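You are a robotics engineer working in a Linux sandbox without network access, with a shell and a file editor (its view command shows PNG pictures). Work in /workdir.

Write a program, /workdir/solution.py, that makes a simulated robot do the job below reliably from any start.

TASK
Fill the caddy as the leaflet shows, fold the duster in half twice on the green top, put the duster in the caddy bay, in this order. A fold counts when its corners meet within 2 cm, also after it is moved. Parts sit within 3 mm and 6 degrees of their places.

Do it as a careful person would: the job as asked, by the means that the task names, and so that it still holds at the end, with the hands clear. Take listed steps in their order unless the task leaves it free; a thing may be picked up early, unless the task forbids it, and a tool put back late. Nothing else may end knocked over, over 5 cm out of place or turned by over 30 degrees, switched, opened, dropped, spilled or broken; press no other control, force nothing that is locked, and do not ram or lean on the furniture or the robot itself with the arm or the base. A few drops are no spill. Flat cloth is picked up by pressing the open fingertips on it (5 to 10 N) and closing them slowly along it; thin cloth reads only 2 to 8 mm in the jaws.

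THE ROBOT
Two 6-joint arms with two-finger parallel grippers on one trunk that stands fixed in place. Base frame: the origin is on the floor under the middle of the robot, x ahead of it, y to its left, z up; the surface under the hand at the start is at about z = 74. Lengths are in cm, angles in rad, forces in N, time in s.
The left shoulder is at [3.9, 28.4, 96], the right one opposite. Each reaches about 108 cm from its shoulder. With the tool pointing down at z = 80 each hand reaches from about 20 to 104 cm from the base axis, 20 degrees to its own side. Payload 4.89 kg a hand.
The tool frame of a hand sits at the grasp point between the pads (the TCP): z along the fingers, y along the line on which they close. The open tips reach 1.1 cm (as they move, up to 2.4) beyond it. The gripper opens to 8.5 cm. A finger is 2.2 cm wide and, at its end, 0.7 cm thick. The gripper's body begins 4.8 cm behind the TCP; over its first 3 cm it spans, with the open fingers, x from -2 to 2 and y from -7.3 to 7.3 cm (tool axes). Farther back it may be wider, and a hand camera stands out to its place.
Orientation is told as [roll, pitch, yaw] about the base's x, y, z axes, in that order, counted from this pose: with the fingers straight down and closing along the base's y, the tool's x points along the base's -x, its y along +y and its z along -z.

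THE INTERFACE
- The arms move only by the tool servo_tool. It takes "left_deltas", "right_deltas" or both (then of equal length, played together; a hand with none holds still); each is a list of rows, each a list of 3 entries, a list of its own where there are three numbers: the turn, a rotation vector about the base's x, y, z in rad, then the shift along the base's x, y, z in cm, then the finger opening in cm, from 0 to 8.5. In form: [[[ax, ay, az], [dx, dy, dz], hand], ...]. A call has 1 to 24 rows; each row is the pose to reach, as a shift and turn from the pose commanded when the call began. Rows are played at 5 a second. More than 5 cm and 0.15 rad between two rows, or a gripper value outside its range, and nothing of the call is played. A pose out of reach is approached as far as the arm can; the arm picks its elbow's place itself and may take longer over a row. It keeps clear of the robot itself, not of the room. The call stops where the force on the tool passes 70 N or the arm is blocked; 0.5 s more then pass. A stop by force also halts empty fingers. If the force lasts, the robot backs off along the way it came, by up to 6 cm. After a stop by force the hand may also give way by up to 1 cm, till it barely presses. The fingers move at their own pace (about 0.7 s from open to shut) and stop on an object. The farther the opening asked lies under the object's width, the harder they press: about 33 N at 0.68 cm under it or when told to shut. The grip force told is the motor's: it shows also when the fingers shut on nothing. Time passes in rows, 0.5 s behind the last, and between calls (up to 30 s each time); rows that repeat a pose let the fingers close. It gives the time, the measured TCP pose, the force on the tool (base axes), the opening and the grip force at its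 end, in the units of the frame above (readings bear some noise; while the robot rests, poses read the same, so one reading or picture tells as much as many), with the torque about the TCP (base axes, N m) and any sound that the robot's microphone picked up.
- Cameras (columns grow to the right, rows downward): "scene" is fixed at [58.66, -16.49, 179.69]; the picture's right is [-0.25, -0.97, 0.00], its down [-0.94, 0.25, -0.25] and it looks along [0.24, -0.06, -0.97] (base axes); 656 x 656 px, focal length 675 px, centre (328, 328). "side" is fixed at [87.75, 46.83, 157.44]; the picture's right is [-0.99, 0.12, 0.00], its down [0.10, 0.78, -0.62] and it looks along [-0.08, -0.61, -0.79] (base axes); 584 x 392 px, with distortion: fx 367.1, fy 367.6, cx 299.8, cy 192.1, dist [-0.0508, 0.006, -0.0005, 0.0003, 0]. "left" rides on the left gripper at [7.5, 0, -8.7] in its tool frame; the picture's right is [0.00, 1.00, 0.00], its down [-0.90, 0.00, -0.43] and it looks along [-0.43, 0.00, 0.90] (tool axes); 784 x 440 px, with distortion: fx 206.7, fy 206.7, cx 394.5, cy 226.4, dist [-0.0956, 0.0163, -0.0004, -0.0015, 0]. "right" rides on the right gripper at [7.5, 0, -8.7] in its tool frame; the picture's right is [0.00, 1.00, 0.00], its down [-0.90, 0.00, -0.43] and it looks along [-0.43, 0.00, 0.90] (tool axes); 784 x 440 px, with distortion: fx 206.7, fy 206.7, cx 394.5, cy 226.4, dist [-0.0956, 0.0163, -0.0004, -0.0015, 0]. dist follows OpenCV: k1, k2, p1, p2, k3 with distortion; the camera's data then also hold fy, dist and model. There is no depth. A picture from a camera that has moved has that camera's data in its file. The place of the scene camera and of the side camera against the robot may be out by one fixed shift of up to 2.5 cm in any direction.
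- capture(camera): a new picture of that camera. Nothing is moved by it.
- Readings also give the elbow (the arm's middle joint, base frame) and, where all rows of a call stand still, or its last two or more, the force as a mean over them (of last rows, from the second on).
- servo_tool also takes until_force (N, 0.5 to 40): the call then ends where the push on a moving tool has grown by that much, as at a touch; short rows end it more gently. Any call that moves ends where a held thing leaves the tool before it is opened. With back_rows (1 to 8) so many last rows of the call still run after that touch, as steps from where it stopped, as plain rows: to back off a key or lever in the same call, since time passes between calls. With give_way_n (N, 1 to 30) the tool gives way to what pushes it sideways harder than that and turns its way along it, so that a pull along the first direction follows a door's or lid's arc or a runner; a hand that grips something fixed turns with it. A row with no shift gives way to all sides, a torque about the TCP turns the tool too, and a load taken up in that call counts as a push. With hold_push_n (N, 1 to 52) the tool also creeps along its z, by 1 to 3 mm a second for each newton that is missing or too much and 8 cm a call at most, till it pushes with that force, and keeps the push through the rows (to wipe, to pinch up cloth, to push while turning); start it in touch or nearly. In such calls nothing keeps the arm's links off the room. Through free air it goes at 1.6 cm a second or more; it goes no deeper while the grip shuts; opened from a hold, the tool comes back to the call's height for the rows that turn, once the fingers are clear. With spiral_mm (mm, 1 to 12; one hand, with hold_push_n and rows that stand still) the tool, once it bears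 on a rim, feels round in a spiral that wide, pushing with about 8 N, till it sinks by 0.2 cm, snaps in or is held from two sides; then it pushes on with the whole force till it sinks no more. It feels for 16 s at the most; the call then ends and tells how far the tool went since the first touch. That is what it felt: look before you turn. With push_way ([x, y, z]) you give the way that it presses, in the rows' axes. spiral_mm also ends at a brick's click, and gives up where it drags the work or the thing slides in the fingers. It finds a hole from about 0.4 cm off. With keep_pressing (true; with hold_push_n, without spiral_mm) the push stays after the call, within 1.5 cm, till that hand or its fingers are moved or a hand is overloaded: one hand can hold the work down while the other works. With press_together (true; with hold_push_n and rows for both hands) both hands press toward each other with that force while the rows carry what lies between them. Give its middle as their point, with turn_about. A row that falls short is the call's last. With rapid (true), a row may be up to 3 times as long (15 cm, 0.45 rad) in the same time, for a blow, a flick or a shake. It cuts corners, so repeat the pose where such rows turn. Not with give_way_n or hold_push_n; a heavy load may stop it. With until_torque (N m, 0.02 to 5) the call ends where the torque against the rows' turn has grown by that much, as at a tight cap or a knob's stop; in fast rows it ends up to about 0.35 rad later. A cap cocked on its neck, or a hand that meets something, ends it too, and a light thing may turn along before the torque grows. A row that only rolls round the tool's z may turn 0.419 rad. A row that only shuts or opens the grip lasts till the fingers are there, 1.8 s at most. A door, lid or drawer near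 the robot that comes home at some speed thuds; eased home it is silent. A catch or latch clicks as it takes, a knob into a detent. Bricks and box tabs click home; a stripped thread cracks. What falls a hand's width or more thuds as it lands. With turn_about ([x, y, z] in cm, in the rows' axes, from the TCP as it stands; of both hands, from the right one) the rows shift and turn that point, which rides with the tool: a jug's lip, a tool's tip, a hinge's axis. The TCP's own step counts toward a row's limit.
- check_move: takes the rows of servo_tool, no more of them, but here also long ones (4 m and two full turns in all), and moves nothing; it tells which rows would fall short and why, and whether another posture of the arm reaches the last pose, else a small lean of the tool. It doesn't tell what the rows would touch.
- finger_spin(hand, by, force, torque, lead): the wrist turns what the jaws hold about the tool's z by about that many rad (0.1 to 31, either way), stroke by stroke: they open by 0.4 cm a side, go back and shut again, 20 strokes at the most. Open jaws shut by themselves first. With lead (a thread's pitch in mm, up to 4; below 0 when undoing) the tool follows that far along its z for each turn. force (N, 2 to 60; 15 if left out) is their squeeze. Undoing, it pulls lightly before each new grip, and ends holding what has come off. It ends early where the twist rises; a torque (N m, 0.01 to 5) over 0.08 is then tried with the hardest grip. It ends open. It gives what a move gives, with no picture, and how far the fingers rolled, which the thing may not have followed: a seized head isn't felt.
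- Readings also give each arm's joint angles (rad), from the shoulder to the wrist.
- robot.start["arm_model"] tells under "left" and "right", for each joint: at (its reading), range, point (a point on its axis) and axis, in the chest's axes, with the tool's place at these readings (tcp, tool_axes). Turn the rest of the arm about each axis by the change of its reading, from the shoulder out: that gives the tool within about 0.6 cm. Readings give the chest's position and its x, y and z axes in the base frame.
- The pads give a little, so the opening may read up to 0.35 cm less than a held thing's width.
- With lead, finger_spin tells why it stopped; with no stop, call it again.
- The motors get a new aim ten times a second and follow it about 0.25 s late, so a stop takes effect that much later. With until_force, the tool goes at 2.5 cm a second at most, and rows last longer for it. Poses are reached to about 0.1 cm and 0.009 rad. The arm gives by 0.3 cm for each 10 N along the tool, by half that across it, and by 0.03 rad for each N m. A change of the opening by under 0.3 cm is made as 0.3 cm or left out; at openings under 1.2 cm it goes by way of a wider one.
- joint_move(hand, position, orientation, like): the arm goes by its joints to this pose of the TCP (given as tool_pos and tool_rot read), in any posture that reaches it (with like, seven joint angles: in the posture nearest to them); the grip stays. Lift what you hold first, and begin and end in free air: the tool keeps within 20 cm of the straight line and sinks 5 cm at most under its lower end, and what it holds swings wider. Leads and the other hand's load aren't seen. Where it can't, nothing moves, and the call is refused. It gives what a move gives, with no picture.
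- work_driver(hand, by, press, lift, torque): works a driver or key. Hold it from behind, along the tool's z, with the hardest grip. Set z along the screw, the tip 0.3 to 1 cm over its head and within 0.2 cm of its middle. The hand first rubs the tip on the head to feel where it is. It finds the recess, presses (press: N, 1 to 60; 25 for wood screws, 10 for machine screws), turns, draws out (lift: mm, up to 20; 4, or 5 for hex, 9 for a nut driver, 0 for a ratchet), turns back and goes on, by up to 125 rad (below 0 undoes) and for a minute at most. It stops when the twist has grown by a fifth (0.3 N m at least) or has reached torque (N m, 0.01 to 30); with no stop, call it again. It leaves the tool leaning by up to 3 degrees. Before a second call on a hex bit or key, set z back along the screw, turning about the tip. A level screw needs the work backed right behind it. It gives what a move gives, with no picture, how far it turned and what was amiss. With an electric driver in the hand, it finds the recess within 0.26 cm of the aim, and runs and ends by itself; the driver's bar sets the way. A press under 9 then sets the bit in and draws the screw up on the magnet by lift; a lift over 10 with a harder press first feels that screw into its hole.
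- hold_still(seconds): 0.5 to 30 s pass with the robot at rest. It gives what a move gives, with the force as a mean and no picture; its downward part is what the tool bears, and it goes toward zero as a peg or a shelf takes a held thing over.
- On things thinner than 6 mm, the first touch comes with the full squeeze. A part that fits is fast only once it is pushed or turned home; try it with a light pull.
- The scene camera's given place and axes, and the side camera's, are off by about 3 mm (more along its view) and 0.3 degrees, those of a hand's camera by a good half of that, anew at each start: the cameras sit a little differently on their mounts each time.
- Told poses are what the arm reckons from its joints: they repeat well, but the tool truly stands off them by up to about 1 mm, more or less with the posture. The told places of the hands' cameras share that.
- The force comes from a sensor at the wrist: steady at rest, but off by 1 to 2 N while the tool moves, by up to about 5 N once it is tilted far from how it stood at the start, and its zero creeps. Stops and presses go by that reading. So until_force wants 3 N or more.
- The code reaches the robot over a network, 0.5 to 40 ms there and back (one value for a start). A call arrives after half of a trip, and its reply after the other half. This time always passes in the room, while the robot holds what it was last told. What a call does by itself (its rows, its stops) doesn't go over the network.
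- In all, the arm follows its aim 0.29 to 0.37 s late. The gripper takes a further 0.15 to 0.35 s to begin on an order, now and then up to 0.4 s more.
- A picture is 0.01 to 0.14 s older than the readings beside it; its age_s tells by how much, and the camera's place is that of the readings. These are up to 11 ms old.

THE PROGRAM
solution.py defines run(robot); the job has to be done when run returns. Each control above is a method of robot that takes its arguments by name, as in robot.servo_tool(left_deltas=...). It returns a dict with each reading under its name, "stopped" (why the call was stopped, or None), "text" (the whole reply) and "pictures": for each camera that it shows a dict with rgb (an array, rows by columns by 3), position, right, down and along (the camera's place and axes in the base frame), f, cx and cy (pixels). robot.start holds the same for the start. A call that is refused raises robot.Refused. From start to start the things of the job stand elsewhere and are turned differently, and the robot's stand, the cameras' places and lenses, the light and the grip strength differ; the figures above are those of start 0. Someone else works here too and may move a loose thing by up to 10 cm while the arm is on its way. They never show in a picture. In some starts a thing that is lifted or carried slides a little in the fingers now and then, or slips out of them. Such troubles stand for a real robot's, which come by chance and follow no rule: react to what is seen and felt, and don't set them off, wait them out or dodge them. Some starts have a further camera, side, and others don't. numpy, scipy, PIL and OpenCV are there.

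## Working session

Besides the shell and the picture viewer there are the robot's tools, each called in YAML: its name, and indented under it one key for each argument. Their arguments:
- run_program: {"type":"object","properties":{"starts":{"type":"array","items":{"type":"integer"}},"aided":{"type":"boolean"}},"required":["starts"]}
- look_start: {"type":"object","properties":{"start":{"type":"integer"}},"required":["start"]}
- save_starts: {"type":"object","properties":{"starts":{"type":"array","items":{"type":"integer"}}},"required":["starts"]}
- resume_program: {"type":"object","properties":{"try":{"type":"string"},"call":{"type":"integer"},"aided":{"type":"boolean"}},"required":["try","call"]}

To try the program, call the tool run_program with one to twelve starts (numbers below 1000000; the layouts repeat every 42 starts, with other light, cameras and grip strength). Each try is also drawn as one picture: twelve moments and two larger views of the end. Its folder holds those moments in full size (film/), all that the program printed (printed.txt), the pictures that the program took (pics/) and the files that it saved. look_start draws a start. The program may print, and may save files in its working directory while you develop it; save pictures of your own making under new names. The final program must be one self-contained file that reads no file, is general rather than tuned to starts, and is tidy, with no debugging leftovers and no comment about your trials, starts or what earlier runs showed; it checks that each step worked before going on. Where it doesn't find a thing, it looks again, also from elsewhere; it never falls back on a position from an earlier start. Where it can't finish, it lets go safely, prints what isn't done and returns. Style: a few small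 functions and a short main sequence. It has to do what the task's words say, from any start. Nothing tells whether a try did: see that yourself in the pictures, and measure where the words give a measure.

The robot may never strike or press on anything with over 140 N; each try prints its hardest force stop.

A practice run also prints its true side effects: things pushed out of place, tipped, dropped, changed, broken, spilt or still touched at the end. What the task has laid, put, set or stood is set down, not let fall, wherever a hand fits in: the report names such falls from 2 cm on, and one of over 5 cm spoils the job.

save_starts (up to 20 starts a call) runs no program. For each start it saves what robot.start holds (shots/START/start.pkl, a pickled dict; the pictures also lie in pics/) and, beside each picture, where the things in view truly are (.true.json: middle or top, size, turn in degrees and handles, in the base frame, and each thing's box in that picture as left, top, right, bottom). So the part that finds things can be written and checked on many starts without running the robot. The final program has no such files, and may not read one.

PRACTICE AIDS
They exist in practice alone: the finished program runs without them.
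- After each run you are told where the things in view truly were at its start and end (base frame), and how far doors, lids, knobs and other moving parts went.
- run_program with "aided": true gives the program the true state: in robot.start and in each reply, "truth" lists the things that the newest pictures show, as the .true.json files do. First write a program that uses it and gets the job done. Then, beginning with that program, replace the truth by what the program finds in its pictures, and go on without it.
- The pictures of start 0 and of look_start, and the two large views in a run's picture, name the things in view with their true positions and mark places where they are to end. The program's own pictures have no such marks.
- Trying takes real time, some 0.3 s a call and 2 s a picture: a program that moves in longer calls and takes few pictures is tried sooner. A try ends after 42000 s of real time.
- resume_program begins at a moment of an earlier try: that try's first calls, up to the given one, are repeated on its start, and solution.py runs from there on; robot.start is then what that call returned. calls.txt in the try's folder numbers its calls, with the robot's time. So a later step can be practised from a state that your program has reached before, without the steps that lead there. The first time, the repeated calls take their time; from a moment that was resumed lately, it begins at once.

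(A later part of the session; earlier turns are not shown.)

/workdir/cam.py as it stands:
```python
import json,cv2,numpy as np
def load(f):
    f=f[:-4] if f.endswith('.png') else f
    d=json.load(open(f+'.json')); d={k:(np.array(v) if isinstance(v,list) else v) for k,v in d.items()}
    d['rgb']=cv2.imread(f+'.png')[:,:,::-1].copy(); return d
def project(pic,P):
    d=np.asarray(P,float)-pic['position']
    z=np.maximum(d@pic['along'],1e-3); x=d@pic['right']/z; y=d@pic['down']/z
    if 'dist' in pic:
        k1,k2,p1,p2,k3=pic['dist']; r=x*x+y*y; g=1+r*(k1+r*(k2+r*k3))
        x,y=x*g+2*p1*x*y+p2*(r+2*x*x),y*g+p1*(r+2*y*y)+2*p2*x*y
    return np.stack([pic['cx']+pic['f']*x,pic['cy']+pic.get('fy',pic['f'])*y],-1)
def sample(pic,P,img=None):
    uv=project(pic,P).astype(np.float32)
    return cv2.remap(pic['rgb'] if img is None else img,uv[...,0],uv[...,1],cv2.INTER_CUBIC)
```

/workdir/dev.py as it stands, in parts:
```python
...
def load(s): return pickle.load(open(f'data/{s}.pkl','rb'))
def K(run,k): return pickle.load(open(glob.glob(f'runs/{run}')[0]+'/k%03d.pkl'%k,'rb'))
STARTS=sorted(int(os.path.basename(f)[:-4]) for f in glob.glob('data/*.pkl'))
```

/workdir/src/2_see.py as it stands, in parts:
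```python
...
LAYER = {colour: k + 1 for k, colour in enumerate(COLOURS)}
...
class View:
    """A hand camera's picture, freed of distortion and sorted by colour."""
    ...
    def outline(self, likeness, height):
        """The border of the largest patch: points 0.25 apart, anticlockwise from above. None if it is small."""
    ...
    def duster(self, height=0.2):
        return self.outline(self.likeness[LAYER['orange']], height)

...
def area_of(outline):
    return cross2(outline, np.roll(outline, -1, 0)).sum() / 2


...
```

```bash
cd /workdir && cat src/4_duster.py && cat src/0_debug.py && cat build.py
```

```text
# ---------------------------------------------------------------- the duster's shape

SIDE = 29.4
Tip = namedtuple('Tip', 'place inward angle')
# The side or corner to be taken next: its middle, the direction into the cloth, its length, and whether to fold by it.
Lead = namedtuple('Lead', 'near way span whole')


def tips_of(outline):
    """The pointed places of an outline."""
    def opening(begin, end):
        ahead, back = (unit(np.roll(outline, k * end, 0) - np.roll(outline, k * begin, 0)) for k in (-1, 1))
        return unit(ahead + back), np.arctan2(cross2(ahead, back), np.sum(ahead * back, 1)) % (2 * np.pi)
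    (inward, bluntness), (_, angle) = opening(0, 10), opening(3, 14)
    found = (bluntness == minimum_filter1d(bluntness, 21, mode='wrap')) & (bluntness < 2.5)
    return [Tip(outline[k] - 0.25 * inward[k], inward[k], angle[k]) for k in np.flatnonzero(found)]


def sides_of(outline):
    """Leads between two tips that no other part of the outline stands out beyond, each with how promising it is."""
    sides = []
    for left, right in permutations(tips_of(outline), 2):
        span, way = length(left.place - right.place), wrap(angle_of(left.place - right.place) - np.pi / 2)
        if 15 < span < 45 and np.min((outline - left.place) @ toward(way)) > -2:
            flaw = 0.5 * abs(span - SIDE) + 2 * sum(max(abs(tip.angle - 1.55) - 0.1, 0) for tip in (left, right))
            whole = flaw < 0.9 and area_of(outline) > 0.6 * SIDE ** 2
            sides.append((4 * whole - flaw, Lead((left.place + right.place) / 2, way, span, whole)))
    return sides


def rectangle(outline, way):
    """The rectangle that fits an outline: its middle, its axis nearest to `way`, its sides, and the worst misfit."""
    facing = angle_of(np.roll(outline, -8, 0) - np.roll(outline, 8, 0)) - np.pi / 2
    way += np.angle(np.exp(4j * (facing - way)).sum()) / 4
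    way += np.median(wrap(4 * (facing - way))) / 4
    points = turned(outline, -way)
    low, high = np.percentile(points, [8, 92], axis=0)
    misfit = np.abs(np.maximum(points - high, low - points).max(1)).max()
    return turned((low + high) / 2, way), way, high - low, misfit


def lead_of(outline, folds, way, loyalty):
    """The lead of a duster with so many neat folds, sought the closer to `way` the greater the loyalty. None if it has none."""
    if folds == 0:
        return max(sides_of(outline), key=lambda side: side[0] - loyalty * abs(wrap(side[1].way - way)) ** 2, default=(0, None))[1]
    diagonal = np.pi / 4 * (folds - 1)
    centre, way, sides, misfit = rectangle(outline, way - diagonal)
    log('   rectangle', centre, way, sides, misfit)
    if misfit > 1.5 or np.any(abs(sides - [SIDE / folds, SIDE / 2]) > [1.4 / folds ** 0.5, 0.9]):
        return None
    if folds == 1:
        return Lead(centre - toward(way) * sides[0] / 2, way, sides[1], True)
    return Lead(centre - turned(sides / 2, way), way + diagonal, 0, True)


def deep_inside(outline, wish):
    """The place nearest to `wish` that has room for two fingertips on the cloth."""
    places = outline.mean(0) + list(product(range(-15, 16), repeat=2))
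    depths = [cv2.pointPolygonTest(np.float32(outline[::4]), tuple(place), True) for place in places]
    return places[np.argmax(np.minimum(depths, 6.5) - 0.1 * length(places - wish))]


def see_duster(arms, bench):
    """The duster's whole outline, sought where it was last and then all over the top."""
    others = [(bench.front + ahead, bench.lane + left) for left in (0, 25, -25, -50) for ahead in (17, 32)]
    for place in [bench.duster, *others]:
        for _ in range(3):
            hand = 'left' if place[1] > bench.lane - 22 else 'right'
            arms.park_other(hand)
            view = arms.look(hand, pose([np.clip(place[0] + 3, bench.front + 12, 94), place[1]], 32))
            outline = view.duster()
            if outline is None or outline[:, 0].mean() > bench.front + 44:
                break
            place = bench.duster = outline.mean(0)
            if view.shows(level(outline, 0.2)):
                return outline
    raise Stuck('the duster was not found')


# ---------------------------------------------------------------- handling the duster

OVERHANG = (1.8, 1.9, 3.2)      # as seen from above, after 0, 1 and 2 folds
INSET = 1.7                     # from a corner to the middle of the fingers that hold it


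def pinch(arms, hand, place, gap):
    """Presses the open fingertips on the cloth and shuts them slowly; tells whether they hold it."""
    q = within_reach(hand, pose(place, -0.8, heading(hand, place)))
    arms.park_other(hand)
    arms.move({hand: moved(q, dz=16)}, {hand: moved(q, dz=9)}, grip=gap)
    arms.move({hand: q}, step=0.45, until_force=4)
    arms.set_grip([hand], gap, 2, hold_push_n=7, **DOWNWARD)
    arms.play([{hand: (arms.at(hand), now)} for now in (*np.linspace(gap, 0, 7), 0)], hold_push_n=7, **DOWNWARD)
    log('   pinch', arms.at(hand), arms.opening(hand))
    return arms.opening(hand) > 0.08


def trail(arms, bench, outline):
    """Lets the duster hang from a tip and lays it down anew, drawn out along the lane."""
    centre = outline.mean(0)
    tip = max(tips_of(outline), key=lambda tip: length(tip.place - centre) - 4 * tip.angle, default=Tip(centre, 0, 0))
    hand = min(HANDS, key=lambda hand: length(tip.place - BASES[hand][:2]))
    mark(tip.place)  #D
    if any(pinch(arms, hand, tip.place + 0.75 * gap * tip.inward, gap) for gap in (4.5, 6.5)) and arms.lift([hand], 30, step=3):
        stops = [([bench.front + 18, bench.lane + SIGN[hand] * out], height) for out, height in ((-14, 38), (-4, 26), (16, 2))]
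        arms.move(*[{hand: pose(xy, height, heading(hand, stops[0][0]))} for xy, height in stops], step=3.5)
        bench.duster = np.array([bench.front + 18, bench.lane])
    arms.set_grip([hand], 3.5)
    arms.lift([hand], 14)


def slide(arms, bench, start, way, end):
    """Presses two fingertips on the cloth and slides it to `end`, turning its direction `way` straight ahead."""
    hand, gap = 'left', 8.0
    yaw = heading(hand, start) + way / 2
    yaw += wrap(2 * (way + np.pi / 2 - yaw)) / 2
    arms.park_other(hand)
    arms.move(*[{hand: pose(start, height - rise(gap), yaw)} for height in (12, 5)], grip=gap)
    arms.move({hand: pose(start, -0.3 - rise(gap), yaw)}, step=0.6, until_force=3)
    arms.set_grip([hand], gap, hold_push_n=6, **DOWNWARD)
    for place in (end + [4, 0], end):
        arms.move({hand: pose(place, arms.at(hand)[2] - TOP, yaw - way)}, step=1.2, hold_push_n=6, **DOWNWARD)
    arms.lift([hand], 10)


def bring_to_edge(arms, bench, outline, lead, folds):
    """Slides the duster till its lead overhangs the front edge; gives the lead as it then lies, or None."""
    for _ in range(5):
        big_turn = abs(wrap(lead.way)) > 0.3
        goal = np.array([bench.front + (4 if big_turn else -OVERHANG[folds]), bench.lane])
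        start = deep_inside(outline, outline.mean(0) if big_turn else lead.near + 7.5 * toward(lead.way))
        end = np.maximum(goal + turned(start - lead.near, -lead.way), [bench.front + 2.5, -np.inf])
        slide(arms, bench, start, wrap(lead.way), end)
        bench.duster = goal + [14, 0]
        outline = see_duster(arms, bench)
        lead = lead_of(outline, folds, 0.0, 30)
        log('   slid', *(lead or ()))
        if lead is None or abs(lead.near[0] + OVERHANG[folds] - bench.front) + abs(lead.way) * max(lead.span, 10) / 2 < 0.9:
            note('edge', outline)
            return lead
    return None


def opened(q, gap):
    """The row that opens a leaning hand while its lower fingertip stays in place."""
    axes = tool_of(q)[1]
    return moved(q, *(axes[:, 1] * np.sign(axes[2, 1]) * gap / 2 + axes[:, 2] * rise(gap))), gap


def edge_pose(hand, xy, height, lean, splay):
    """A hand that holds the cloth's near edge by its faces, with its camera outward."""
    axes = Rot.from_euler('zxy', [-SIGN[hand] * np.pi / 2, -SIGN[hand] * splay, -lean]).as_matrix() @ HAND_DOWN
    return pose_of(np.r_[xy, TOP + height], axes, 0)


def scoop(arms, bench, places, splay=0.0):
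    """Takes the overhanging cloth from below at {hand: y}; tells whether all hands hold it."""
    def row(out, height, gap):
        return {hand: opened(edge_pose(hand, [bench.front + 0.3 - splay - out, y], height, 0.85, splay), gap)
                for hand, y in places.items()}

    def through(*stops):
        return [{hand: q for hand, (q, _) in row(*stop, 7).items()} for stop in stops]
    if (arms.move(*through((2, 12), (3.8, 3)), grip=7)
            and arms.move(*through((3.8, -3), (0.55, -3.3), (0.55, -3.3), (0.5, 0.5)), step=1.2)
            and arms.play([row(0, 0.6, gap) for gap in (6, 5, 4, 3, 2, 1, 0, 0)])
            and all(arms.opening(hand) > 0.06 for hand in places)):
        log('   scooped', *[np.r_[arms.opening(h), arms.state[h + '_wrist_force']] for h in places])
        return True
    log('   scoop failed', *[np.r_[arms.opening(h), arms.state[h + '_wrist_force']] for h in places])
    arms.move(*through((0.5, 0.5), (0.55, -3.3), (3.8, -3), (3.8, 12)), step=1.5, grip=7)
    return False


class Hold:
    """Both hands on the two ends of a lead. Each hand's home is where it would lay its end on the duster's near edge."""

    def __init__(self, arms, bench, lead):
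        self.arms, self.splay = arms, 0.25 if lead.span < 22 else 0.0
        ends = {hand: lead.near + turned([0, SIGN[hand] * lead.span / 2], lead.way) for hand in HANDS}
        self.offsets = {hand: np.array([bench.front + 1.6 - self.splay - ends[hand][0], -SIGN[hand] * INSET]) for hand in HANDS}
        self.aim_at({hand: [bench.front + 5, ends[hand][1]] for hand in HANDS})
        self.holds = (scoop(arms, bench, {hand: home[1] for hand, home in self.homes.items()}, self.splay)
                      and (self.glide((-4, 10, 0.8), (1, 24, 0.2)) or True))

    def aim_at(self, corners):
        self.corners = corners
        self.homes = {hand: corners[hand] + self.offsets[hand] for hand in HANDS}

    def glide(self, *stops, step=3.0, **options):
        """Moves through stops: how far ahead of home, height, lean."""
        return self.arms.move(*[{hand: edge_pose(hand, home + [ahead, 0], height, lean, self.splay)
                                 for hand, home in self.homes.items()} for ahead, height, lean in stops], step=step, settle=1, **options)

    def stretch(self):
        """Draws the hands apart till the cloth is taut, or as wide as a side."""
        centre = np.mean(list(self.homes.values()), 0)
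        if length(self.homes['left'] - centre) < 12:
            self.homes = {hand: centre + [0, SIGN[hand] * 13] for hand in HANDS}
            self.glide((1, 24, 0.2), step=0.25, until_force=4)
            self.homes = {hand: np.r_[centre[0], self.arms.at(hand)[1] - SIGN[hand] * 0.3] for hand in HANDS}
            log('   stretched', self.homes['left'][1] - self.homes['right'][1], [self.arms.opening(h) for h in HANDS])

    def lay_out(self):
        """Lets the duster hang before the front edge and draws it over the edge onto the top."""
        return (self.glide((-2, 30.5, 0)) and self.glide((-11, 30.5, 0))
                and self.glide((-11, 20, 0), (6, 12, -0.2), (22, 7, -0.2)))

    def release(self):
        arms = self.arms
        arms.play([{hand: opened(arms.at(hand), 2.4) for hand in HANDS}] * 4)
        arms.move(*[{hand: moved(arms.at(hand), 0, SIGN[hand] * out, up) for hand in HANDS}
                    for out, up in ((3.5, 0), (4.5, 4), (5, 12))], step=1.2)

    def lay_flat(self):
        for _ in range(2):
            if self.glide((24, 7, -0.2), (31, 1.2, -0.4)):
                break
        self.release()


def trailing_corners(arms, expected, span):
    """The corners that lie on the top while the others are held over them. None unless both lie open."""
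    corners = {}
    for hand, place in expected.items():
        outline = arms.look(hand).duster()
        note('trail ' + hand, outline)
        tips = [tip for tip in ([] if outline is None else tips_of(outline))
                if abs(tip.angle - 1.55) < 0.35 and tip.inward @ [1, -SIGN[hand]] > 1.25 and length(tip.place - place) < 6]
        log('   tips', *[np.r_[t.place, t.angle] for t in tips_of(outline) if length(t.place - place) < 8]) if outline is not None else None
        if not tips:
            return None
        corners[hand] = min(tips, key=lambda tip: tip.place[0]).place
    return corners if abs(length(corners['left'] - corners['right']) - span - 0.2) < 1.2 else None


def fold(arms, bench, lead):
    """Lays the duster out by its lead. If that is a whole side and the opposite corners come open, folds it onto them."""
    def arc(angle, lean):
        return 12 * (1 + np.cos(angle)), 1 + 10.8 * np.sin(angle), lean
    hold = Hold(arms, bench, lead)
    if not hold.holds:
        return False
    bench.duster = np.array([bench.front + 18, bench.lane])
    hold.stretch() if not lead.whole else None
    for _ in range(2):
        if not (hold.lay_out() and lead.whole and hold.glide(arc(1.2, -0.1), arc(1.57, 0), arc(1.9, 0.2))):
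            break
        corners = trailing_corners(arms, hold.corners, lead.span)
        if corners:
            hold.aim_at(corners)
            if not hold.glide(arc(2.4, 0.5), arc(2.75, 0.65), arc(np.pi, 0.75), step=2):
                break
            hold.release()
            return True
    hold.lay_flat()
    return False


def carry_to_bay(arms, bench, lead):
    """Takes the folded duster by its four corners and lays it along a diagonal of the bay."""
    hand, bay = 'right', on_caddy(bench.caddy, BAY)
    arms.park_other(hand)
    if not scoop(arms, bench, {hand: lead.near[1]}):
        return
    way = min(toward(bench.caddy[2] + np.pi / 4 + np.arange(4) * np.pi / 2), key=lambda way: way @ toward(heading(hand, bay)))
    yaw, start = np.pi / 2 + wrap(angle_of(-way)), arms.at(hand)

    def through(*stops, step):
        return arms.move(*[{hand: pose(bay + along * way, height, yaw, -lean * way)} for along, height, lean in stops],
                         step=step, settle=1)
    if (arms.move({hand: start + [3, 0, 8, 0, -0.2, 0]}, {hand: start + [9, 0, 27, 0, -0.85, 0]}, step=3, settle=2)
            and through((-10, 28, 0), step=3.5)):
        through((-10, 18.5, 0), (-4, 15, 0.3), (4, 8, 0.55), (7, 2.6, 0.65), step=2)
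    bench.duster = arms.at(hand)[:2]
    arms.play([{hand: opened(arms.at(hand), 2.0)}] * 4)
    q = arms.at(hand)
    arms.move({hand: moved(q, *2.5 * way, 2.2)}, {hand: moved(q, *3 * way, 14)}, step=1.5)


def in_bay(bench, outline):
    return np.abs(turned(outline - on_caddy(bench.caddy, BAY), -bench.caddy[2])).max() < BAY_SIDE / 2 + 0.5


def stow_duster(arms, bench):
    """Looks, and does the next thing that the duster needs, till it lies twice folded in the bay."""
    folds, way, best, stale = 0, 0.0, 0, 0
    for round_ in range(ROUNDS):
        outline = see_duster(arms, bench)
        note('round %d folds %d' % (round_, folds), outline)
        lead = lead_of(outline, folds, way, 0.8)
        mark(*[lead.near + turned([0, k * lead.span / 2], lead.way) for k in (-1, 1)]) if lead else None  #D
        if folds and lead is None:
            folds, way = 0, 0.0
            continue
        if folds == 2 and in_bay(bench, outline):
            return
        best, stale = (area_of(outline), 0) if folds or area_of(outline) > best + 30 else (best, stale + 1)
        if lead is None or (stale > 2 and not lead.whole):
            trail(arms, bench, outline)
            best = 0
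            continue
        lead, way = bring_to_edge(arms, bench, outline, lead, folds), 0.0
        if lead is None:
            continue
        if folds == 2:
            carry_to_bay(arms, bench, lead)
        elif fold(arms, bench, lead):
            folds += 1
            way = np.pi / 2 if folds == 1 else -np.pi / 4
    raise Stuck('the duster does not lie folded in the bay')


ROUNDS = 12


def run(robot):
    arms, bench = Arms(robot), Bench()
    try:
        get_bearings(arms, bench)
        fill_caddy(arms, bench)
        log('FILLED', arms.state['t'])
        stow_duster(arms, bench)
        log('DONE', arms.state['t'])
        fill_caddy(arms, bench)
    except Stuck as trouble:
        print('Not done:', trouble)
    for hand in HANDS:
        arms.park_other(hand)
import pickle as _pickle
_LOG = open('log.txt', 'w'); _KEEP = []; _T = {}
_NAMES = dict(zip([p.name for p in PARTS], ['cyan ink pot','magenta ink pot','yellow ink pot','black ink pot','stand magnifier','dropper bottle','small dabber','marking crayon','round proof stamp']))
def log(*a):
    print(*[np.round(x, 2).tolist() if isinstance(x, (np.ndarray, float)) else x for x in a], file=_LOG, flush=True)
def keep(reply, hand):
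    _T.update({t['name']: t for t in reply.get('truth', [])}); _T['t'] = reply.get('t')
    _KEEP.append(1)
    _pickle.dump(dict(pic=reply['pictures'][hand], truth=reply.get('truth'), hand=hand, t=reply.get('t')), open('k%03d.pkl' % len(_KEEP), 'wb'))
def keep_fit(part, rated, near):
    _T['rated'] = rated
    r, s = max(rated, key=lambda p: p[0], default=(0, None)); t = _T.get(_NAMES[part.name])
    e = None if s is None or t is None else middle(part, s) - t['centre']
    bad = s is None or r < 0.55 or s.axis is not UP or (e is not None and length(e) > (0.6 if near is None else 0.2))
    log('  fit' + ('!' if bad else ''), len(_KEEP), part.name, 'far' if near is None else 'near', r, s and s.foot, s and (s.axis is UP or s.axis), 'err', e, t and t['tilt'])
def note(tag, c=None):
    d = _T.get('duster'); own = d and np.array(d['own_corners'])
    log(tag, 'k', len(_KEEP), 't', _T.get('t'), own if own is None else str(own.round(1).tolist()).replace(' ', ''), d and d['lies_open'])
    _T.setdefault('notes', []).append(dict(tag=tag, k=len(_KEEP), c=c, own=own, marks=[])); _pickle.dump(_T['notes'], open('notes.pkl', 'wb'))
def mark(*p):
    _T['notes'][-1]['marks'] = p; _pickle.dump(_T['notes'], open('notes.pkl', 'wb'))
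import sys,glob,re
src=''.join(open(f).read() for f in sorted(glob.glob('/workdir/src/[1-4]*.py')))
if 'final' in sys.argv:
    src=''.join(l for l in src.splitlines(True) if not (re.match(r'\s*(log|note)\(',l) or l.rstrip().endswith('#D')))
else:
    src+=open('/workdir/src/0_debug.py').read()
    for f in sys.argv[1:]: src+=open(f).read()
compile(src,'s','exec'); open('/workdir/solution.py','w').write(src); print(len(src.splitlines()),'lines')
```

```bash
cd /workdir && cat src/3_fill.py && cat x1.py && cat sv.py && cat dev.py && cat kv.py && ls runs | tail -20
```

```text
class Bench:
    """What has been seen of the workplace."""
    front = caddy = lane = duster = None

    def __init__(self):
        self.spots = {}

    def hole(self, part):
        return on_caddy(self.caddy, part.hole)

    def see_caddy(self, views):
        caddy = find_caddy(views, self.caddy)
        self.caddy = self.caddy if caddy is None else caddy
        return caddy is not None

    def see_part(self, views, part, near=None):
        """Seeks a part between the front edge and the leaflet, or within a push or a fall from `near`."""
        def may_be_at(place):
            close = place[1] > self.caddy[1] - 22 if near is None else length(place - near[:2]) < 13
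            taken = any(self.is_seated(other) and length(place - self.hole(other)) < 2 for other in PARTS if other != part)
            return close and not taken and self.front - 2 < place[0] < self.front + 47
        self.spots[part] = find_part(views, part, self.caddy, may_be_at)

    def is_seated(self, part):
        spot = self.spots.get(part)
        return spot is not None and spot.foot[2] == TOP + FLOOR

    def posts(self, without):
        """The other parts as upright cylinders: x, y, radius, top."""
        rows = [(*spot.foot[:2], part.bands[0][1], spot.foot[2] + tall(part)) if stands(spot) else
                (*middle(part, spot)[:2], tall(part) / 2, spot.foot[2] + part.bands[0][1])
                for part, spot in self.spots.items() if spot is not None and part != without]
        return np.array(rows + [(*self.duster, 10, TOP + 3)])

    def free_place(self, part):
        """A place on the top that both hands reach, as far as may be from everything else."""
        places = np.array([(self.front + dx, y) for dx in range(7, 21, 2) for y in range(-16, 10, 2)])
        posts = self.posts(part)
        from_parts = (length(places[:, None] - posts[:, :2]) - posts[:, 2]).min(1)
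        from_caddy = length(np.maximum(abs(turned(places - self.caddy[:2], -self.caddy[2])) - [11, 17], 0))
        return places[np.argmax(np.minimum(from_parts, from_caddy))]


def survey(arms, shift):
    """Views of the whole top."""
    views = []
    for hand, stations in (('left', [14]), ('right', [-8, -30, -52])):
        arms.park_other(hand)
        views += [arms.look(hand, pose([74 + shift, y + shift], 28, np.pi / 2)) for y in stations]
    return views


def get_bearings(arms, bench):
    """Finds the caddy, sets the right camera true by it, and measures the front edge; then finds the rest."""
    for shift in (0, 6, -6):
        views = survey(arms, shift)
        if bench.see_caddy(views):
            block = on_caddy(bench.caddy, (0, -9))
            close = [arms.look('right', pose(block, 12, heading('right', block) + turn)) for turn in (1.3, 0, -1.3)]
            if bench.see_caddy(close):
                break
    else:
        raise Stuck('the caddy was not found')
    arms.mounting['right'] = mounting_error(close, bench.caddy)
    bench.lane = max(2, on_caddy(bench.caddy, CADDY_CORNERS)[:, 1].max() + 24)
    bench.front = front_edge(arms.look('right', pose([front_edge(views[1]) + 8, -4], 14)))
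    log('bearings', front_edge(views[1]), bench.front, bench.caddy, arms.mounting['right'] * [1, 1, 1, 57, 57, 57])
    bench.duster = np.array([bench.front + 20, bench.caddy[1] + 70])
    see_duster(arms, bench)
    for part in PARTS:
        bench.see_part(views, part)


def look_closely(arms, bench, hand, place):
    """Two views of a place, from its left and its right."""
    arms.park_other(hand)
    way = heading(hand, place)
    stations = [pose(np.minimum(place[:2] + turned([3, side], way), [bench.front + 42, np.inf]), 12, way) for side in (7, -7)]
    stations.sort(key=lambda q: length(q[:2] - arms.at(hand)[:2]))
    if arms.at(hand)[2] > TOP + 20:
        arms.move({hand: moved(stations[0], dz=8)})
    return [arms.look(hand, q) for q in stations]


# ---------------------------------------------------------------- filling the caddy

LEANS = np.radians([0, 10, 20, 30, 40])
Grasp = namedtuple('Grasp', 'room pose')


def clearance(q, gap, posts):
    """The least distance from a hand, taken as a set of balls, to the posts."""
    balls = [(0, 0, -7.5, 3.2), (0, 0, -14, 4.5), (7.5, 0, -9.5, 2.5)]
    for side in (-1, 1):
        balls += [(x, side * (gap / 2 + 0.35), z, 0.5) for x in (-0.7, 0.7) for z in (1.9, 0.8, -0.3, -1.4)]
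        balls += [(0, side * (gap / 2 + 1.2), -2.4, 1.4), (0, side * (gap / 2 + 1.8), -4.8, 1.8)]
    balls = np.array(balls)
    tcp, axes = tool_of(q)
    centres = (tcp + balls[:, :3] @ axes.T)[:, None]
    beside, above = length(centres[..., :2] - posts[:, :2]) - posts[:, 2], centres[..., 2] - posts[:, 3]
    return np.min(np.hypot(np.maximum(beside, 0), np.maximum(above, 0)) - balls[:, 3:])


def best_grasp(hand, xy, height, lean, gap, posts, yaws=None):
    """The roll with most room for a hand whose pads are at `xy` and whose fingertips' lowest edge is at `height`."""
    ahead = heading(hand, xy)
    grasps = [Grasp(-np.inf, None)]
    for yaw in ahead + (np.radians(range(-100, 101, 5)) if yaws is None else wrap(np.array(yaws) - ahead)):
        q = pose(xy + np.sin(lean) * toward(yaw), height + 1.1 * abs(np.sin(lean)), yaw, lean * toward(yaw))
        if in_reach(hand, q) and in_reach(hand, moved(q, dz=8)):
            grasps.append(Grasp(min(clearance(q, gap, posts), 1.2) - 0.15 * abs(yaw - ahead) - 0.4 * abs(lean), q))
    return max(grasps, key=lambda grasp: grasp.room)


def take_part(arms, hand, part, q):
    """Grips a part and lifts it clear of the others."""
    arms.move({hand: np.r_[q[:2], TOP + 11, q[3:]]}, grip=part.width + 1.6)
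    if not arms.move({hand: q}, step=1.0, until_force=8):
        arms.lift([hand], 0.3)
    if arms.at(hand)[2] < q[2] + 1.5:
        arms.set_grip([hand], part.width - 0.7, 4)
        log('   grip', arms.opening(hand)) if abs(arms.opening(hand) - part.width) > 0.2 else None
        return arms.opening(hand) > part.width - 0.5 and arms.lift([hand], 8.5, step=3)
    return False


def lower_part(arms, hand, q):
    """Lowers the held part till it touches; tells whether it came down to the pose."""
    if arms.move({hand: moved(q, dz=2.8)}, step=3, settle=1):
        arms.move({hand: moved(q, dz=-1.2)}, step=0.3, until_force=10)
    return arms.at(hand)[2] < q[2] + 0.7


def leave_part(arms, hand, part):
    arms.set_grip([hand], part.width + 0.9)
    arms.lift([hand], max(1, TOP + 12 - arms.at(hand)[2]), step=3)


def over_hole(bench, part, lean):
    return best_grasp('right', bench.hole(part), FLOOR + part.grip, lean, part.width + 0.9, bench.posts(part))


def insert(arms, bench, part, lean):
    """Carries the held part to its hole, sights the caddy once more and sets the part in."""
    for _ in range(3):
        q, hole = over_hole(bench, part, lean).pose, bench.hole(part)
        if q is None or not arms.move({'right': moved(q, dz=8)}, step=3.5, settle=2):
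            return
        if bench.see_caddy([arms.look('right')]) and length(bench.hole(part) - hole) < 1.5:
            break
    q = moved(q, *(bench.hole(part) - hole))
    if not lower_part(arms, 'right', q) and arms.opening('right') > part.width - 0.5:
        arms.set_grip(['right'], part.width - 0.7, hold_push_n=12, spiral_mm=4, **DOWNWARD)
        log('   spiral', (arms.at('right') - q)[:3])


def plan_standing(bench, hand, part):
    """The grasp of a standing part, its lean, and the pose that sets it down within better reach, if it needs that."""
    foot, posts, gap = bench.spots[part].foot, bench.posts(part), part.width + 1.6
    picks = {lean: best_grasp(hand, foot[:2], foot[2] - TOP + part.grip, lean, gap, posts) for lean in LEANS}
    room = {lean: min(picks[lean].room, over_hole(bench, part, lean).room) for lean in LEANS}
    lean = max(LEANS, key=room.get)
    if hand == 'right' and (room[lean] > -0.4 or length(foot[:2] - bench.free_place(part)) < 3):
        return picks[lean].pose, lean, None
    lean = max(LEANS, key=lambda lean: picks[lean].room)
    return picks[lean].pose, lean, best_grasp(hand, bench.free_place(part), part.grip, lean, gap, posts).pose


def plan_fallen(bench, hand, part):
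    """Stands a fallen part up by a quarter turn of the hand, or first lays it where there is room for that."""
    spot, posts, gap = bench.spots[part], bench.posts(part), part.width + 1.6
    radius, along, free = part.bands[0][1], angle_of(spot.axis), bench.free_place(part)
    held = spot.foot + (part.grip + 1) * spot.axis
    low = max(0.2, radius - 1.3)
    pick = best_grasp(hand, held[:2], low, -0.87, gap, posts, [along])
    if pick.room > -0.5 and middle(part, spot)[2] < TOP + radius + 0.5 and abs(spot.axis[2]) < 0.3:
        return pick.pose, None, best_grasp(hand, free, part.grip - 0.3, 0.7, gap, posts).pose
    height = max(low, held[2] - TOP - 1.2)
    picks = [best_grasp(hand, held[:2], height, lean, gap, posts, [along, along + np.pi]) for lean in LEANS[:3]]
    q = max(picks, key=lambda grasp: grasp.room).pose
    if q is None:
        return None, None, None
    lean = q[4:] @ toward(q[3])
    turns = [q[3] - along + heading(hand, free) + turn for turn in np.linspace(-2, 2, 9)]
    return q, None, best_grasp(hand, free, low, lean, gap, posts, turns).pose


def advance(arms, bench, hand, part):
    """Takes a part to its hole, or to a place and attitude from which it can go there."""
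    pick, lean, aside = (plan_standing if stands(bench.spots[part]) else plan_fallen)(bench, hand, part)
    log('  ', hand, 'pick', pick, 'aside', aside) if lean is None or aside is not None else None
    if pick is None or (lean is None and aside is None):
        return
    if take_part(arms, hand, part, pick):
        if aside is None:
            insert(arms, bench, part, lean)
        elif arms.move({hand: moved(aside, dz=10)}, step=3.5):
            lower_part(arms, hand, aside)
    bench.spots[part] = Spot(np.r_[arms.at(hand)[:2], TOP + RIM], UP)
    leave_part(arms, hand, part)


def seat(arms, bench, part):
    """Works on a part till it is seen to sit in its hole."""
    for attempt in range(20):
        if bench.spots[part] is None:
            bench.see_part(survey(arms, attempt % 3 * 4 - 4), part)
            continue
        place = middle(part, bench.spots[part])
        far = {hand: length(place[:2] - BASES[hand][:2]) for hand in HANDS}
        hand = 'right' if far['right'] < max(far['left'], 98) else 'left'
        views = look_closely(arms, bench, hand, place)
        if length(place[:2] - bench.caddy[:2]) < 20:
            bench.see_caddy(views)
        bench.see_part(views, part, place)
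        if bench.is_seated(part):
            return
        if bench.spots[part] is not None and length(middle(part, bench.spots[part]) - place) < 4:
            advance(arms, bench, hand, part)
    raise Stuck(f'the {part.name} is not in its hole')


def fill_caddy(arms, bench):
    for part in PARTS:
        seat(arms, bench, part)

def peek(arms, tag, cam='scene'):
    r = arms.robot.capture(camera=cam); d = [t for t in r.get('truth', []) if t['name'] == 'duster']
    log(tag, arms.state['t'], *[np.r_[arms.at(h)[:3], arms.opening(h)] for h in HANDS if arms.grip[h] < 1], d and str(np.round(d[0]['own_corners']).astype(int).tolist()).replace(' ', ''))
def resume(robot, front, caddy, duster):
    arms, bench = Arms(robot), Bench()
    bench.front, bench.caddy, bench.duster = front, np.array(caddy), np.array(duster)
    bench.lane = max(2, on_caddy(bench.caddy, CADDY_CORNERS)[:, 1].max() + 24)
    return arms, bench
exec(open('dev.py').read())
from cam import sample
res=float(os.environ.get('RES',0.3)); H=int(46/res); Wd=int(50/res); N=int(os.environ.get('N',9)); SEL=os.environ.get('SEL',''); rows=[]
for d in sys.argv[1:]:
    if not os.path.exists(d+'/notes.pkl'): continue
    row=[]
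    for v in pickle.load(open(d+'/notes.pkl','rb')):
        if v['c'] is None or (SEL and not re.search(SEL,v['tag'])): continue
        pic=pickle.load(open(d+'/k%03d.pkl'%v['k'],'rb'))['pic']; c=v['c']; c0=(c.max(0)+c.min(0))/2
        if 'trail' in v['tag']: c0=pic['position'][:2]+[0,-12*np.sign(pic['along'][1]*-1)]
        u,w=np.meshgrid(25-np.arange(Wd)*res,23-np.arange(H)*res)
        im=sample(pic,np.stack([c0[0]+w,c0[1]+u,0*u+74.2],-1))[:,:,::-1].copy()
        px=lambda m:(int((25-(m[1]-c0[1]))/res),int((23-(m[0]-c0[0]))/res))
        cv2.putText(im,'%d'%area_of(c),(3,26),0,.4,(255,255,0))
        for t in tips_of(c): cv2.circle(im,px(t.place),2,(0,255,255),1)
        for m in v['marks']: cv2.circle(im,px(m),7,(255,0,255),1)
        if v['own'] is not None:
            for i,m in enumerate(v['own']): cv2.circle(im,px(m),2,(255,0,0),-1); cv2.putText(im,str(i),px(m),0,.4,(255,255,255))
        cv2.putText(im,d.split('start')[-1]+' '+v['tag'].replace('round ','r').replace('folds ','f'),(3,12),0,.4,(0,255,255)); row.append(im)
    rows.append(row[slice(*eval(os.environ.get('SL','None,')))])
if os.environ.get('PACK'): rows=[sum(rows,[])]
n=min(N,max(map(len,rows))); rows=[r[i:i+n] for r in rows for i in range(0,len(r),n)]
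im=np.vstack([np.hstack(r+[r[0]*0]*(n-len(r))) for r in rows]); cv2.imwrite('v/m.png',im); print(im.shape)
import re,os,pickle,glob,sys,time
_d=os.getcwd(); os.chdir('/tmp'); exec(''.join(open(f).read() for f in sorted(glob.glob('/workdir/src/[1-4]*.py'))+['/workdir/src/0_debug.py'])); os.chdir(_d)
NAMES=list(_NAMES.values())
np.set_printoptions(precision=2,suppress=True,linewidth=170)
def load(s): return pickle.load(open(f'data/{s}.pkl','rb'))
def K(run,k): return pickle.load(open(glob.glob(f'runs/{run}')[0]+'/k%03d.pkl'%k,'rb'))
STARTS=sorted(int(os.path.basename(f)[:-4]) for f in glob.glob('data/*.pkl'))
exec(open('dev.py').read())
from cam import sample
res=float(os.environ.get('RES',0.35)); ims=[]
for a in sys.argv[1:]:
    run,ks=a.split(':')
    for k in map(int,ks.split(',')):
        d=K(run,k); pic=d['pic']; c0=pic['position'][:2]+[6,0]
        u,w=np.meshgrid(28-np.arange(int(56/res))*res,25-np.arange(int(50/res))*res)
        im=sample(pic,np.stack([c0[0]+w,c0[1]+u,0*u+74.2],-1))[:,:,::-1].copy(); cv2.putText(im,f'{run[9:]} k{k}',(3,12),0,.4,(0,255,255)); ims.append(im)
n=min(len(ims),9); ims+=[ims[0]*0]*(-len(ims)%n)
cv2.imwrite('v/m.png',np.vstack([np.hstack(ims[i:i+n]) for i in range(0,len(ims),n)]))
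027_start6
028_start0
028_start14
028_start15
028_start17
028_start18
028_start3
028_start7
028_start9
029_start6
030_start18
030_start6
031_start18
031_start6
032_start6
033_start6
034_start0
034_start18
034_start3
034_start6
```

```bash
cd /workdir && for s in 0 3; do echo == $s; grep -A200 FILLED runs/034_start$s/log.txt | cut -c1-170 | head -60; done; ls runs/034_start0 | grep -v '^k' 
```

```text
== 0
FILLED 314.4
round 0 folds 0 k 57 t None [[75.6,16.7,74.1],[82.2,12.2,75.6],[64.4,18.3,74.1],[70.7,24.4,74.1]] 0.24
   slid [71.24, 5.48] -2.84 15.49 False
   slid [60.45, 2.18] 0.08 17.95 False
   slid
edge k 60 t None [[54.5,10.1,71.1],[59.5,15.6,75.8],[62.9,-4.3,74.1],[56.4,-7.1,74.1]] 0.31
round 1 folds 0 k 61 t None [[54.5,10.1,71.1],[59.5,15.6,75.8],[62.9,-4.3,74.1],[56.4,-7.1,74.1]] 0.31
   pinch [57.9, -4.88, 74.5, 0.41, 0.01, 0.01] 0.76
round 2 folds 0 k 62 t None [[78.1,1.0,74.1],[70.4,15.0,74.3],[69.3,0.3,74.1],[73.8,-15.2,74.1]] 0.35
   stopped in row 3 (left hand): the held thing left the tool; the comman
   slid [63.14, -4.02] 2.84 23.17 False
   slid [56.7, 1.29] 0.25 24.74 False
   slid [56.34, 2.13] -0.13 27.56 False
   slid [53.98, 2.41] -0.02 28.16 False
edge k 66 t None [[59.4,-4.4,74.2],[69.9,-14.8,74.2],[65.1,-0.2,74.1],[54.4,15.9,74.5]] 0.39
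   scooped [0.24, 0.4, -1.6, -1.7] [0.24, -0.2, -2.8, 4.3]
round 3 folds 0 k 91 t None [[89.8,-7.5,74.6],[87.8,-15.4,74.1],[71.8,5.1,74.8],[97.1,17.5,75.6]] 0.74
   slid [61.47, 3.98] -0.27 28.9 False
   slid [54.16, 2.01] -0.01 28.75 False
edge k 93 t None [[74.1,-1.2,74.3],[80.1,-6.9,74.1],[54.4,-12.1,74.7],[54.6,16.1,75.6]] 0.75
   scooped [0.16, -0.2, -1.4, -1.4] [0.2, -0.3, -3.0, 0.3]
round 4 folds 0 k 98 t None [[68.1,16.3,74.1],[70.5,-11.3,76.5],[98.3,-12.1,74.1],[97.1,17.4,74.1]] 1.0
   slid [59.8, 2.47] -0.01 29.17 True
   slid [54.47, 1.91] 0.0 28.9 True
edge k 100 t None [[54.6,-12.6,73.6],[82.2,-10.7,76.5],[84.1,16.5,74.1],[54.5,16.6,73.3]] 1.0
   scooped [0.16, 0.6, -0.8, -1.2] [0.2, -0.2, -2.9, 2.5]
trail left k 101 t None [[71.7,-12.1,87.2],[62.2,-13.4,74.1],[60.8,15.7,74.3],[71.7,16.2,86.9]] 0.56
   tips [60.66, 16.17, 1.57] [60.95, 10.18, 1.77]
trail right k 102 t None [[71.7,-12.1,87.2],[62.2,-13.4,74.1],[60.8,15.7,74.3],[71.7,16.2,86.9]] 0.56
   tips [61.77, -6.07, 1.67] [62.24, -13.59, 1.68]
round 5 folds 1 k 103 t None [[62.8,-13.0,74.3],[62.7,-13.3,74.1],[61.2,15.7,74.1],[61.7,16.0,74.2]] 0.52
   rectangle [69.09, 1.41] 1.62 [29.79, 14.75] 0.46
   rectangle [74.57, 1.59] -0.01 [29.7, 14.79] 0.43
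   slid [59.71, 1.67] -0.01 14.79 True
   rectangle [68.97, 2.02] -0.0 [29.64, 14.75] 0.55
   slid [54.15, 2.03] -0.0 14.75 True
edge k 105 t None [[55.1,9.3,73.8],[54.9,9.4,73.5],[83.9,9.6,74.1],[84.1,9.1,74.2]] 0.51
   scooped [0.24, 0.6, -1.9, -0.7] [0.24, -0.5, -2.5, -0.1]
trail left k 106 t None [[71.9,8.9,86.6],[71.7,9.0,86.7],[61.4,9.7,74.2],[61.4,9.6,74.1]] 0.27
   tips [61.12, 10.06, 1.52]
trail right k 107 t None [[71.9,8.9,86.6],[71.7,9.0,86.7],[61.4,9.7,74.2],[61.4,9.6,74.1]] 0.27
   tips [61.16, -5.24, 1.58]
round 6 folds 2 k 108 t None [[63.0,9.6,74.6],[62.4,9.5,74.4],[61.9,9.6,74.3],[61.9,9.5,74.1]] 0.27
   rectangle [69.09, 2.33] -1.55 [15.02, 14.73] 0.24
   rectangle [70.51, 2.16] -0.79 [14.99, 14.75] 0.2
   slid [60.0, 2.28] -0.0 0 True
   rectangle [63.41, 1.94] -0.78 [14.89, 14.72] 0.25
   slid [52.95, 2.0] 0.0 0 True
edge k 110 t None [[54.2,2.7,74.3],[53.8,2.1,74.0],[53.4,1.9,73.7],[53.5,1.9,73.6]] 0.27
   scooped [0.48, 1.1, -2.9, 8.8]
round 7 folds 2 k 111 t None [[76.7,-37.8,75.4],[75.9,-37.7,75.2],[75.5,-37.8,75.1],[75.4,-37.7,74.9]] 0.26
   rectangle [85.22, -45.93] -1.5 [20.14, 19.21] 3.96
round 8 folds 0 k 112 t None [[76.7,-37.8,75.4],[75.9,-37.7,75.2],[75.5,-37.8,75.1],[75.4,-37.7,74.9]] 0.26
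   SHORT [82.58, -44.59, 77.91, -1.51, 0.0, 0.0, 72.73, -18.71, 82.41, -1.1, -0.0, -0.0]
   SHORT [82.58, -44.59, 72.61, -1.51, 0.0, -0.0, 73.36, -20.85, 81.47, -1.14, 0.01, -0.01]
   SHORT [65.22, 1.92, 80.98, -1.57, 0.0, 0.0, 65.21, 1.97, 77.21, -1.57, -0.0, -0.0]
   slid [75.59, -45.02] 0.07 15.21 False
   SHORT [83.23, -44.31, 77.91, -1.5, 0.0, 0.0, 73.16, -18.38, 82.49, -1.09, 0.0, -0.0]
   SHORT [83.23, -44.31, 72.61, -1.5, 0.0, -0.0, 73.78, -20.49, 81.52, -1.12, 0.01, -0.01]
   SHORT [65.8, 2.15, 80.84, -1.57, 0.0, 0.0, 65.82, 2.14, 77.6, -1.57, 0.0, -0.01]
== 3
FILLED 311.2
round 0 folds 0 k 55 t None [[75.6,24.2,74.1],[79.0,20.9,74.4],[67.4,31.7,74.1],[75.9,37.6,74.1]] 0.2
   pinch [75.8, 20.76, 74.72, -0.11, 0.0, 0.0] 0.4
round 1 folds 0 k 56 t None [[63.6,10.6,74.1],[66.8,12.0,77.6],[59.5,20.3,74.1],[71.5,8.8,74.3]] 0.19
   pinch [63.24, 20.45, 74.27, -0.14, 0.0, 0.0] 0.78
round 2 folds 0 k 57 t None [[72.7,-0.9,74.1],[68.5,13.6,74.2],[65.1,17.3,75.5],[68.5,7.6,74.2]] 0.26
   pinch [74.93, 0.57, 74.25, 0.39, 0.0, 0.0] 0.37
round 3 folds 0 k 58 t None [[66.2,-15.4,74.1],[61.8,-1.2,74.1],[71.9,9.3,74.1],[64.6,5.8,74.1]] 0.32
   slid [55.44, 1.28] 0.09 17.5 False
   stopped in row 3 (left hand): the held thing left the tool; the comman
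   slid [49.33, 1.98] 0.01 17.11 False
edge k 60 t None [[49.1,-5.0,73.5],[48.7,10.9,73.4],[66.4,18.0,74.1],[53.9,17.4,74.1]] 0.33
   scooped [0.19, 1.0, 0.6, 0.6] [0.4, 2.6, 1.9, 3.3]
   stretched 22.24 [0.19, 0.28]
round 4 folds 0 k 62 t None [[93.9,-6.5,74.7],[92.8,15.5,74.2],[63.9,15.9,74.3],[64.6,-6.3,74.3]] 0.86
   slid [55.94, 1.46] 0.03 29.15 True
   slid [50.08, 2.01] 0.01 29.15 True
   stopped in row 3 (left hand): the held thing left the tool; the comman
   slid [49.61, 2.05] -0.01 28.64 True
edge k 65 t None [[50.3,-12.7,73.8],[73.2,-12.7,74.2],[74.7,16.1,74.4],[52.6,16.7,74.3]] 0.84
   scooped [0.28, 1.3, 1.1, 4.0] [0.28, -1.5, 0.8, 2.6]
trail left k 66 t None [[67.2,-12.2,86.4],[60.2,-11.5,74.1],[61.0,18.1,74.4],[67.9,16.3,84.1]] 0.42
   tips [60.88, 17.99, 1.52] [60.39, 9.69, 1.6]
trail right k 67 t None [[67.2,-12.2,86.4],[60.2,-11.5,74.1],[61.0,18.1,74.4],[67.9,16.3,84.1]] 0.42
   tips [60.08, -11.43, 1.53]
round 5 folds 1 k 68 t None [[60.3,-10.8,74.6],[61.5,-11.5,74.1],[61.8,17.9,74.2],[64.9,18.1,74.5]] 0.46
   rectangle [66.66, 3.25] 1.49 [29.15, 13.0] 0.56
round 6 folds 0 k 69 t None [[60.3,-10.8,74.6],[61.5,-11.5,74.1],[61.8,17.9,74.2],[64.9,18.1,74.5]] 0.46
   slid [49.98, 2.06] -0.01 29.15 False
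edge k 70 t None [[51.5,-12.6,74.6],[52.9,-13.1,74.1],[50.1,16.5,74.2],[53.3,16.9,74.5]] 0.46
   scooped [0.31, 1.9, 0.4, 2.5] [0.31, 0.5, 0.8, -1.4]
round 7 folds 0 k 75 t None [[88.5,-12.2,74.1],[68.7,-0.7,74.1],[91.2,16.3,75.9],[89.2,16.9,74.1]] 0.58
   stopped in row 3 (left hand): the held thing left the tool; the comman
   slid [55.48, 2.12] -0.03 22.51 False
   slid [49.54, 2.15] -0.0 22.35 False
edge k 77 t None [[73.7,-7.7,74.1],[49.0,-9.4,72.9],[58.3,17.9,75.9],[59.2,17.8,74.1]] 0.62
   scooped [0.25, 2.2, 0.4, 3.5] [0.19, 0.9, 0.7, 1.6]
   stretched 25.42 [0.25, 0.19]
round 8 folds 0 k 79 t None [[65.4,-4.9,74.8],[93.4,-13.3,74.2],[99.8,15.2,74.5],[75.1,23.0,74.1]] 0.94
   stopped in row 3 (left hand): the held thing left the tool; the comman
   slid [55.14, 2.06] -0.02 29.25 True
   slid [49.38, 2.05] -0.01 28.9 True
edge k 81 t None [[49.0,-12.6,74.2],[78.4,-11.9,74.2],[78.3,16.4,74.5],[49.1,17.0,73.7]] 0.98
   scooped [0.19, 1.9, 0.3, 3.8] [0.19, 0.8, 1.1, 0.4]
trail left k 82 t None [[67.0,-12.1,88.1],[58.0,-13.2,74.1],[57.3,16.3,74.4],[66.7,16.5,87.8]] 0.52
   tips [57.21, 16.27, 1.59] [57.3, 10.2, 1.69]
trail right k 83 t None [[67.0,-12.1,88.1],[58.0,-13.2,74.1],[57.3,16.3,74.4],[66.7,16.5,87.8]] 0.52
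   tips [57.53, -5.9, 1.64] [57.8, -13.21, 1.57]
round 9 folds 1 k 84 t None [[58.4,-13.0,74.6],[58.0,-13.2,74.1],[57.5,16.3,74.3],[57.9,16.5,74.6]] 0.52
   rectangle [65.17, 1.62] 1.59 [29.34, 14.52] 0.26
   stopped in row 3 (left hand): the held thing left the tool; the comman
   rectangle [70.11, 1.89] 0.0 [29.22, 14.5] 0.24
   slid [55.5, 1.82] 0.0 14.5 True
   stopped in row 3 (left hand): the held thing left the tool; the comman
   rectangle [64.03, 2.1] 0.0 [28.69, 14.5] 0.46
   slid [49.68, 2.07] 0.0 14.5 True
edge k 86 t None [[49.2,9.2,73.3],[49.4,9.5,72.6],[78.4,9.6,74.3],[78.5,9.2,74.5]] 0.51
   scooped [0.28, 2.3, 0.1, 3.6] [0.25, 2.1, 0.3, -1.9]
trail left k 87 t None [[66.5,8.8,87.3],[66.4,8.9,87.5],[57.1,10.6,74.5],[57.0,10.6,74.1]] 0.29
   tips [57.03, 10.58, 1.55]
calls.txt
film
film.png
log.txt
notes.pkl
pics
printed.txt
solution.py
```

```bash
cd /workdir && grep -A200 'k 87' runs/034_start3/log.txt | cut -c1-150 | sed -n 3,20p; cat > t6.py <<'E'
exec(open('dev.py').read())
ims=[]
for a in sys.argv[1:]:
    run,k=a.split(':'); d=K(run,int(k)); v=View(d['pic'])
    rgb=cv2.undistort(d['pic']['rgb'],v.lens,np.asarray(d['pic']['dist']))[:248,:,::-1]
    o=v.likeness[LAYER['orange']]>0; w=v.likeness[LAYER['wood']]>0
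    m=np.stack([w*255,w*255*0+o*120,o*255],-1).astype(np.uint8)
    s=v.shade; g=np.stack([np.clip(128+s[...,0]*100,0,255),np.clip(s[...,1]*250,0,255),np.clip(-s[...,2]*500,0,255)],0).astype(np.uint8)
    sl=np.s_[40:248,250:540]
    ims.append(np.hstack([rgb[sl],m[sl]]+[cv2.cvtColor(x[sl],cv2.COLOR_GRAY2BGR) for x in g[1:]]))
cv2.imwrite('v/m.png',np.vstack(ims))
E
python t6.py 034_start0:111 034_start3:92
```

```text
trail right k 88 t None [[66.5,8.8,87.3],[66.4,8.9,87.5],[57.1,10.6,74.5],[57.0,10.6,74.1]] 0.29
   tips [56.23, -4.14, 1.56]
round 10 folds 2 k 89 t None [[57.9,10.5,75.1],[57.4,10.6,74.4],[57.4,10.5,74.3],[57.4,10.5,74.1]] 0.26
   rectangle [64.81, 2.98] -1.58 [14.81, 14.55] 0.23
   rectangle [65.41, 1.79] -0.79 [14.77, 14.54] 0.25
   slid [55.05, 1.95] -0.01 0 True
   rectangle [58.39, 1.95] -0.79 [14.76, 14.52] 0.27
   slid [48.04, 2.13] -0.01 0 True
edge k 91 t None [[48.3,2.5,74.8],[48.0,2.2,73.9],[48.1,2.1,73.6],[48.4,2.1,72.7]] 0.28
   scooped [0.53, 0.7, 1.3, 3.0]
round 11 folds 2 k 92 t None [[61.9,-46.5,75.9],[61.8,-46.9,75.2],[61.8,-47.1,75.1],[61.6,-47.0,74.9]] 0.27
   rectangle [73.2, -41.51] -0.34 [19.52, 19.36] 4.02
```

View /workdir/v/m.png

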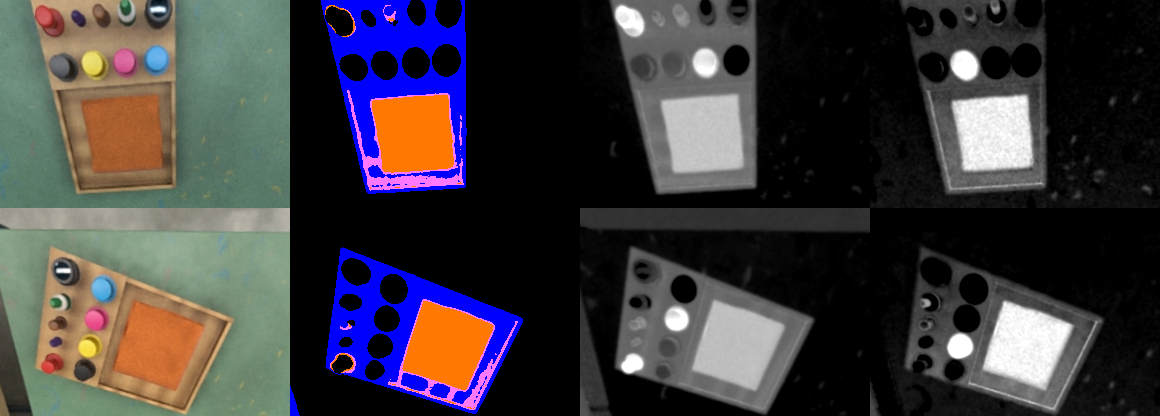

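```bash
cd /workdir && cat > t7.py <<'E'
exec(open('dev.py').read())
def d2(v,height=0.2):
    o=v.likeness[LAYER['orange']]
    core=cv2.morphologyEx(np.uint8((o>0)&(v.shade[...,1]>0.62)),cv2.MORPH_OPEN,np.ones((3,3)))
    return v.outline(np.where(cv2.dilate(core,np.ones((5,5))),o,-1),height)
def d3(v,height=0.2):
    o=v.likeness[LAYER['orange']]
    return v.outline(np.minimum(o,6*(v.shade[...,1]-0.58)),height)
for d in sorted(glob.glob('runs/034*')+glob.glob('runs/028*')):
    if not os.path.exists(d+'/notes.pkl'): continue
    out=[]
    for n in pickle.load(open(d+'/notes.pkl','rb')):
        if n['c'] is None: continue
        v=View(pickle.load(open(d+'/k%03d.pkl'%n['k'],'rb'))['pic'])
        a=[None if o is None else round(area_of(o)) for o in (v.duster(),d2(v),d3(v))]
        if None in a or abs(a[0]-a[1])>2 or len(out)<1: out.append((n['k'],*a))
    print(d,out)
# colour of the duster and of the darkest wood over all starts
for s in STARTS[:0]: pass
E
python t7.py; python - <<'E'
import pickle
d=pickle.load(open('/workdir/data/0.pkl','rb')); print(type(d), d.keys() if hasattr(d,'keys') else len(d))
E
```

```text
runs/034_start0 [(57, 196, 195, 191), (111, 321, 244, 230), (112, 283, 240, 230), (134, 294, 240, 229), (145, 278, 239, 229)]
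runs/034_start18 [(55, 177, 177, 170), (70, 42, None, None), (76, 44, None, None), (82, 42, None, None), (85, 42, None, None), (91, 42, None, None), (97, 42, None, None), (106, 42, None, None), (107, 43, None, None), (113, 41, None, None), (119, 41, None, None)]
runs/034_start3 [(55, 148, 148, 142), (67, 70, 63, 68), (87, 164, 151, 163), (88, 151, 147, 149), (92, 329, 241, 225)]
runs/034_start6 [(55, 187, 187, 182), (71, 113, None, None), (78, 114, None, None), (85, 113, None, None), (87, 111, None, None), (94, 116, None, None), (100, 35, None, None), (107, 114, None, None), (108, 38, None, None), (114, 38, None, None)]
<class 'list'> 34
```

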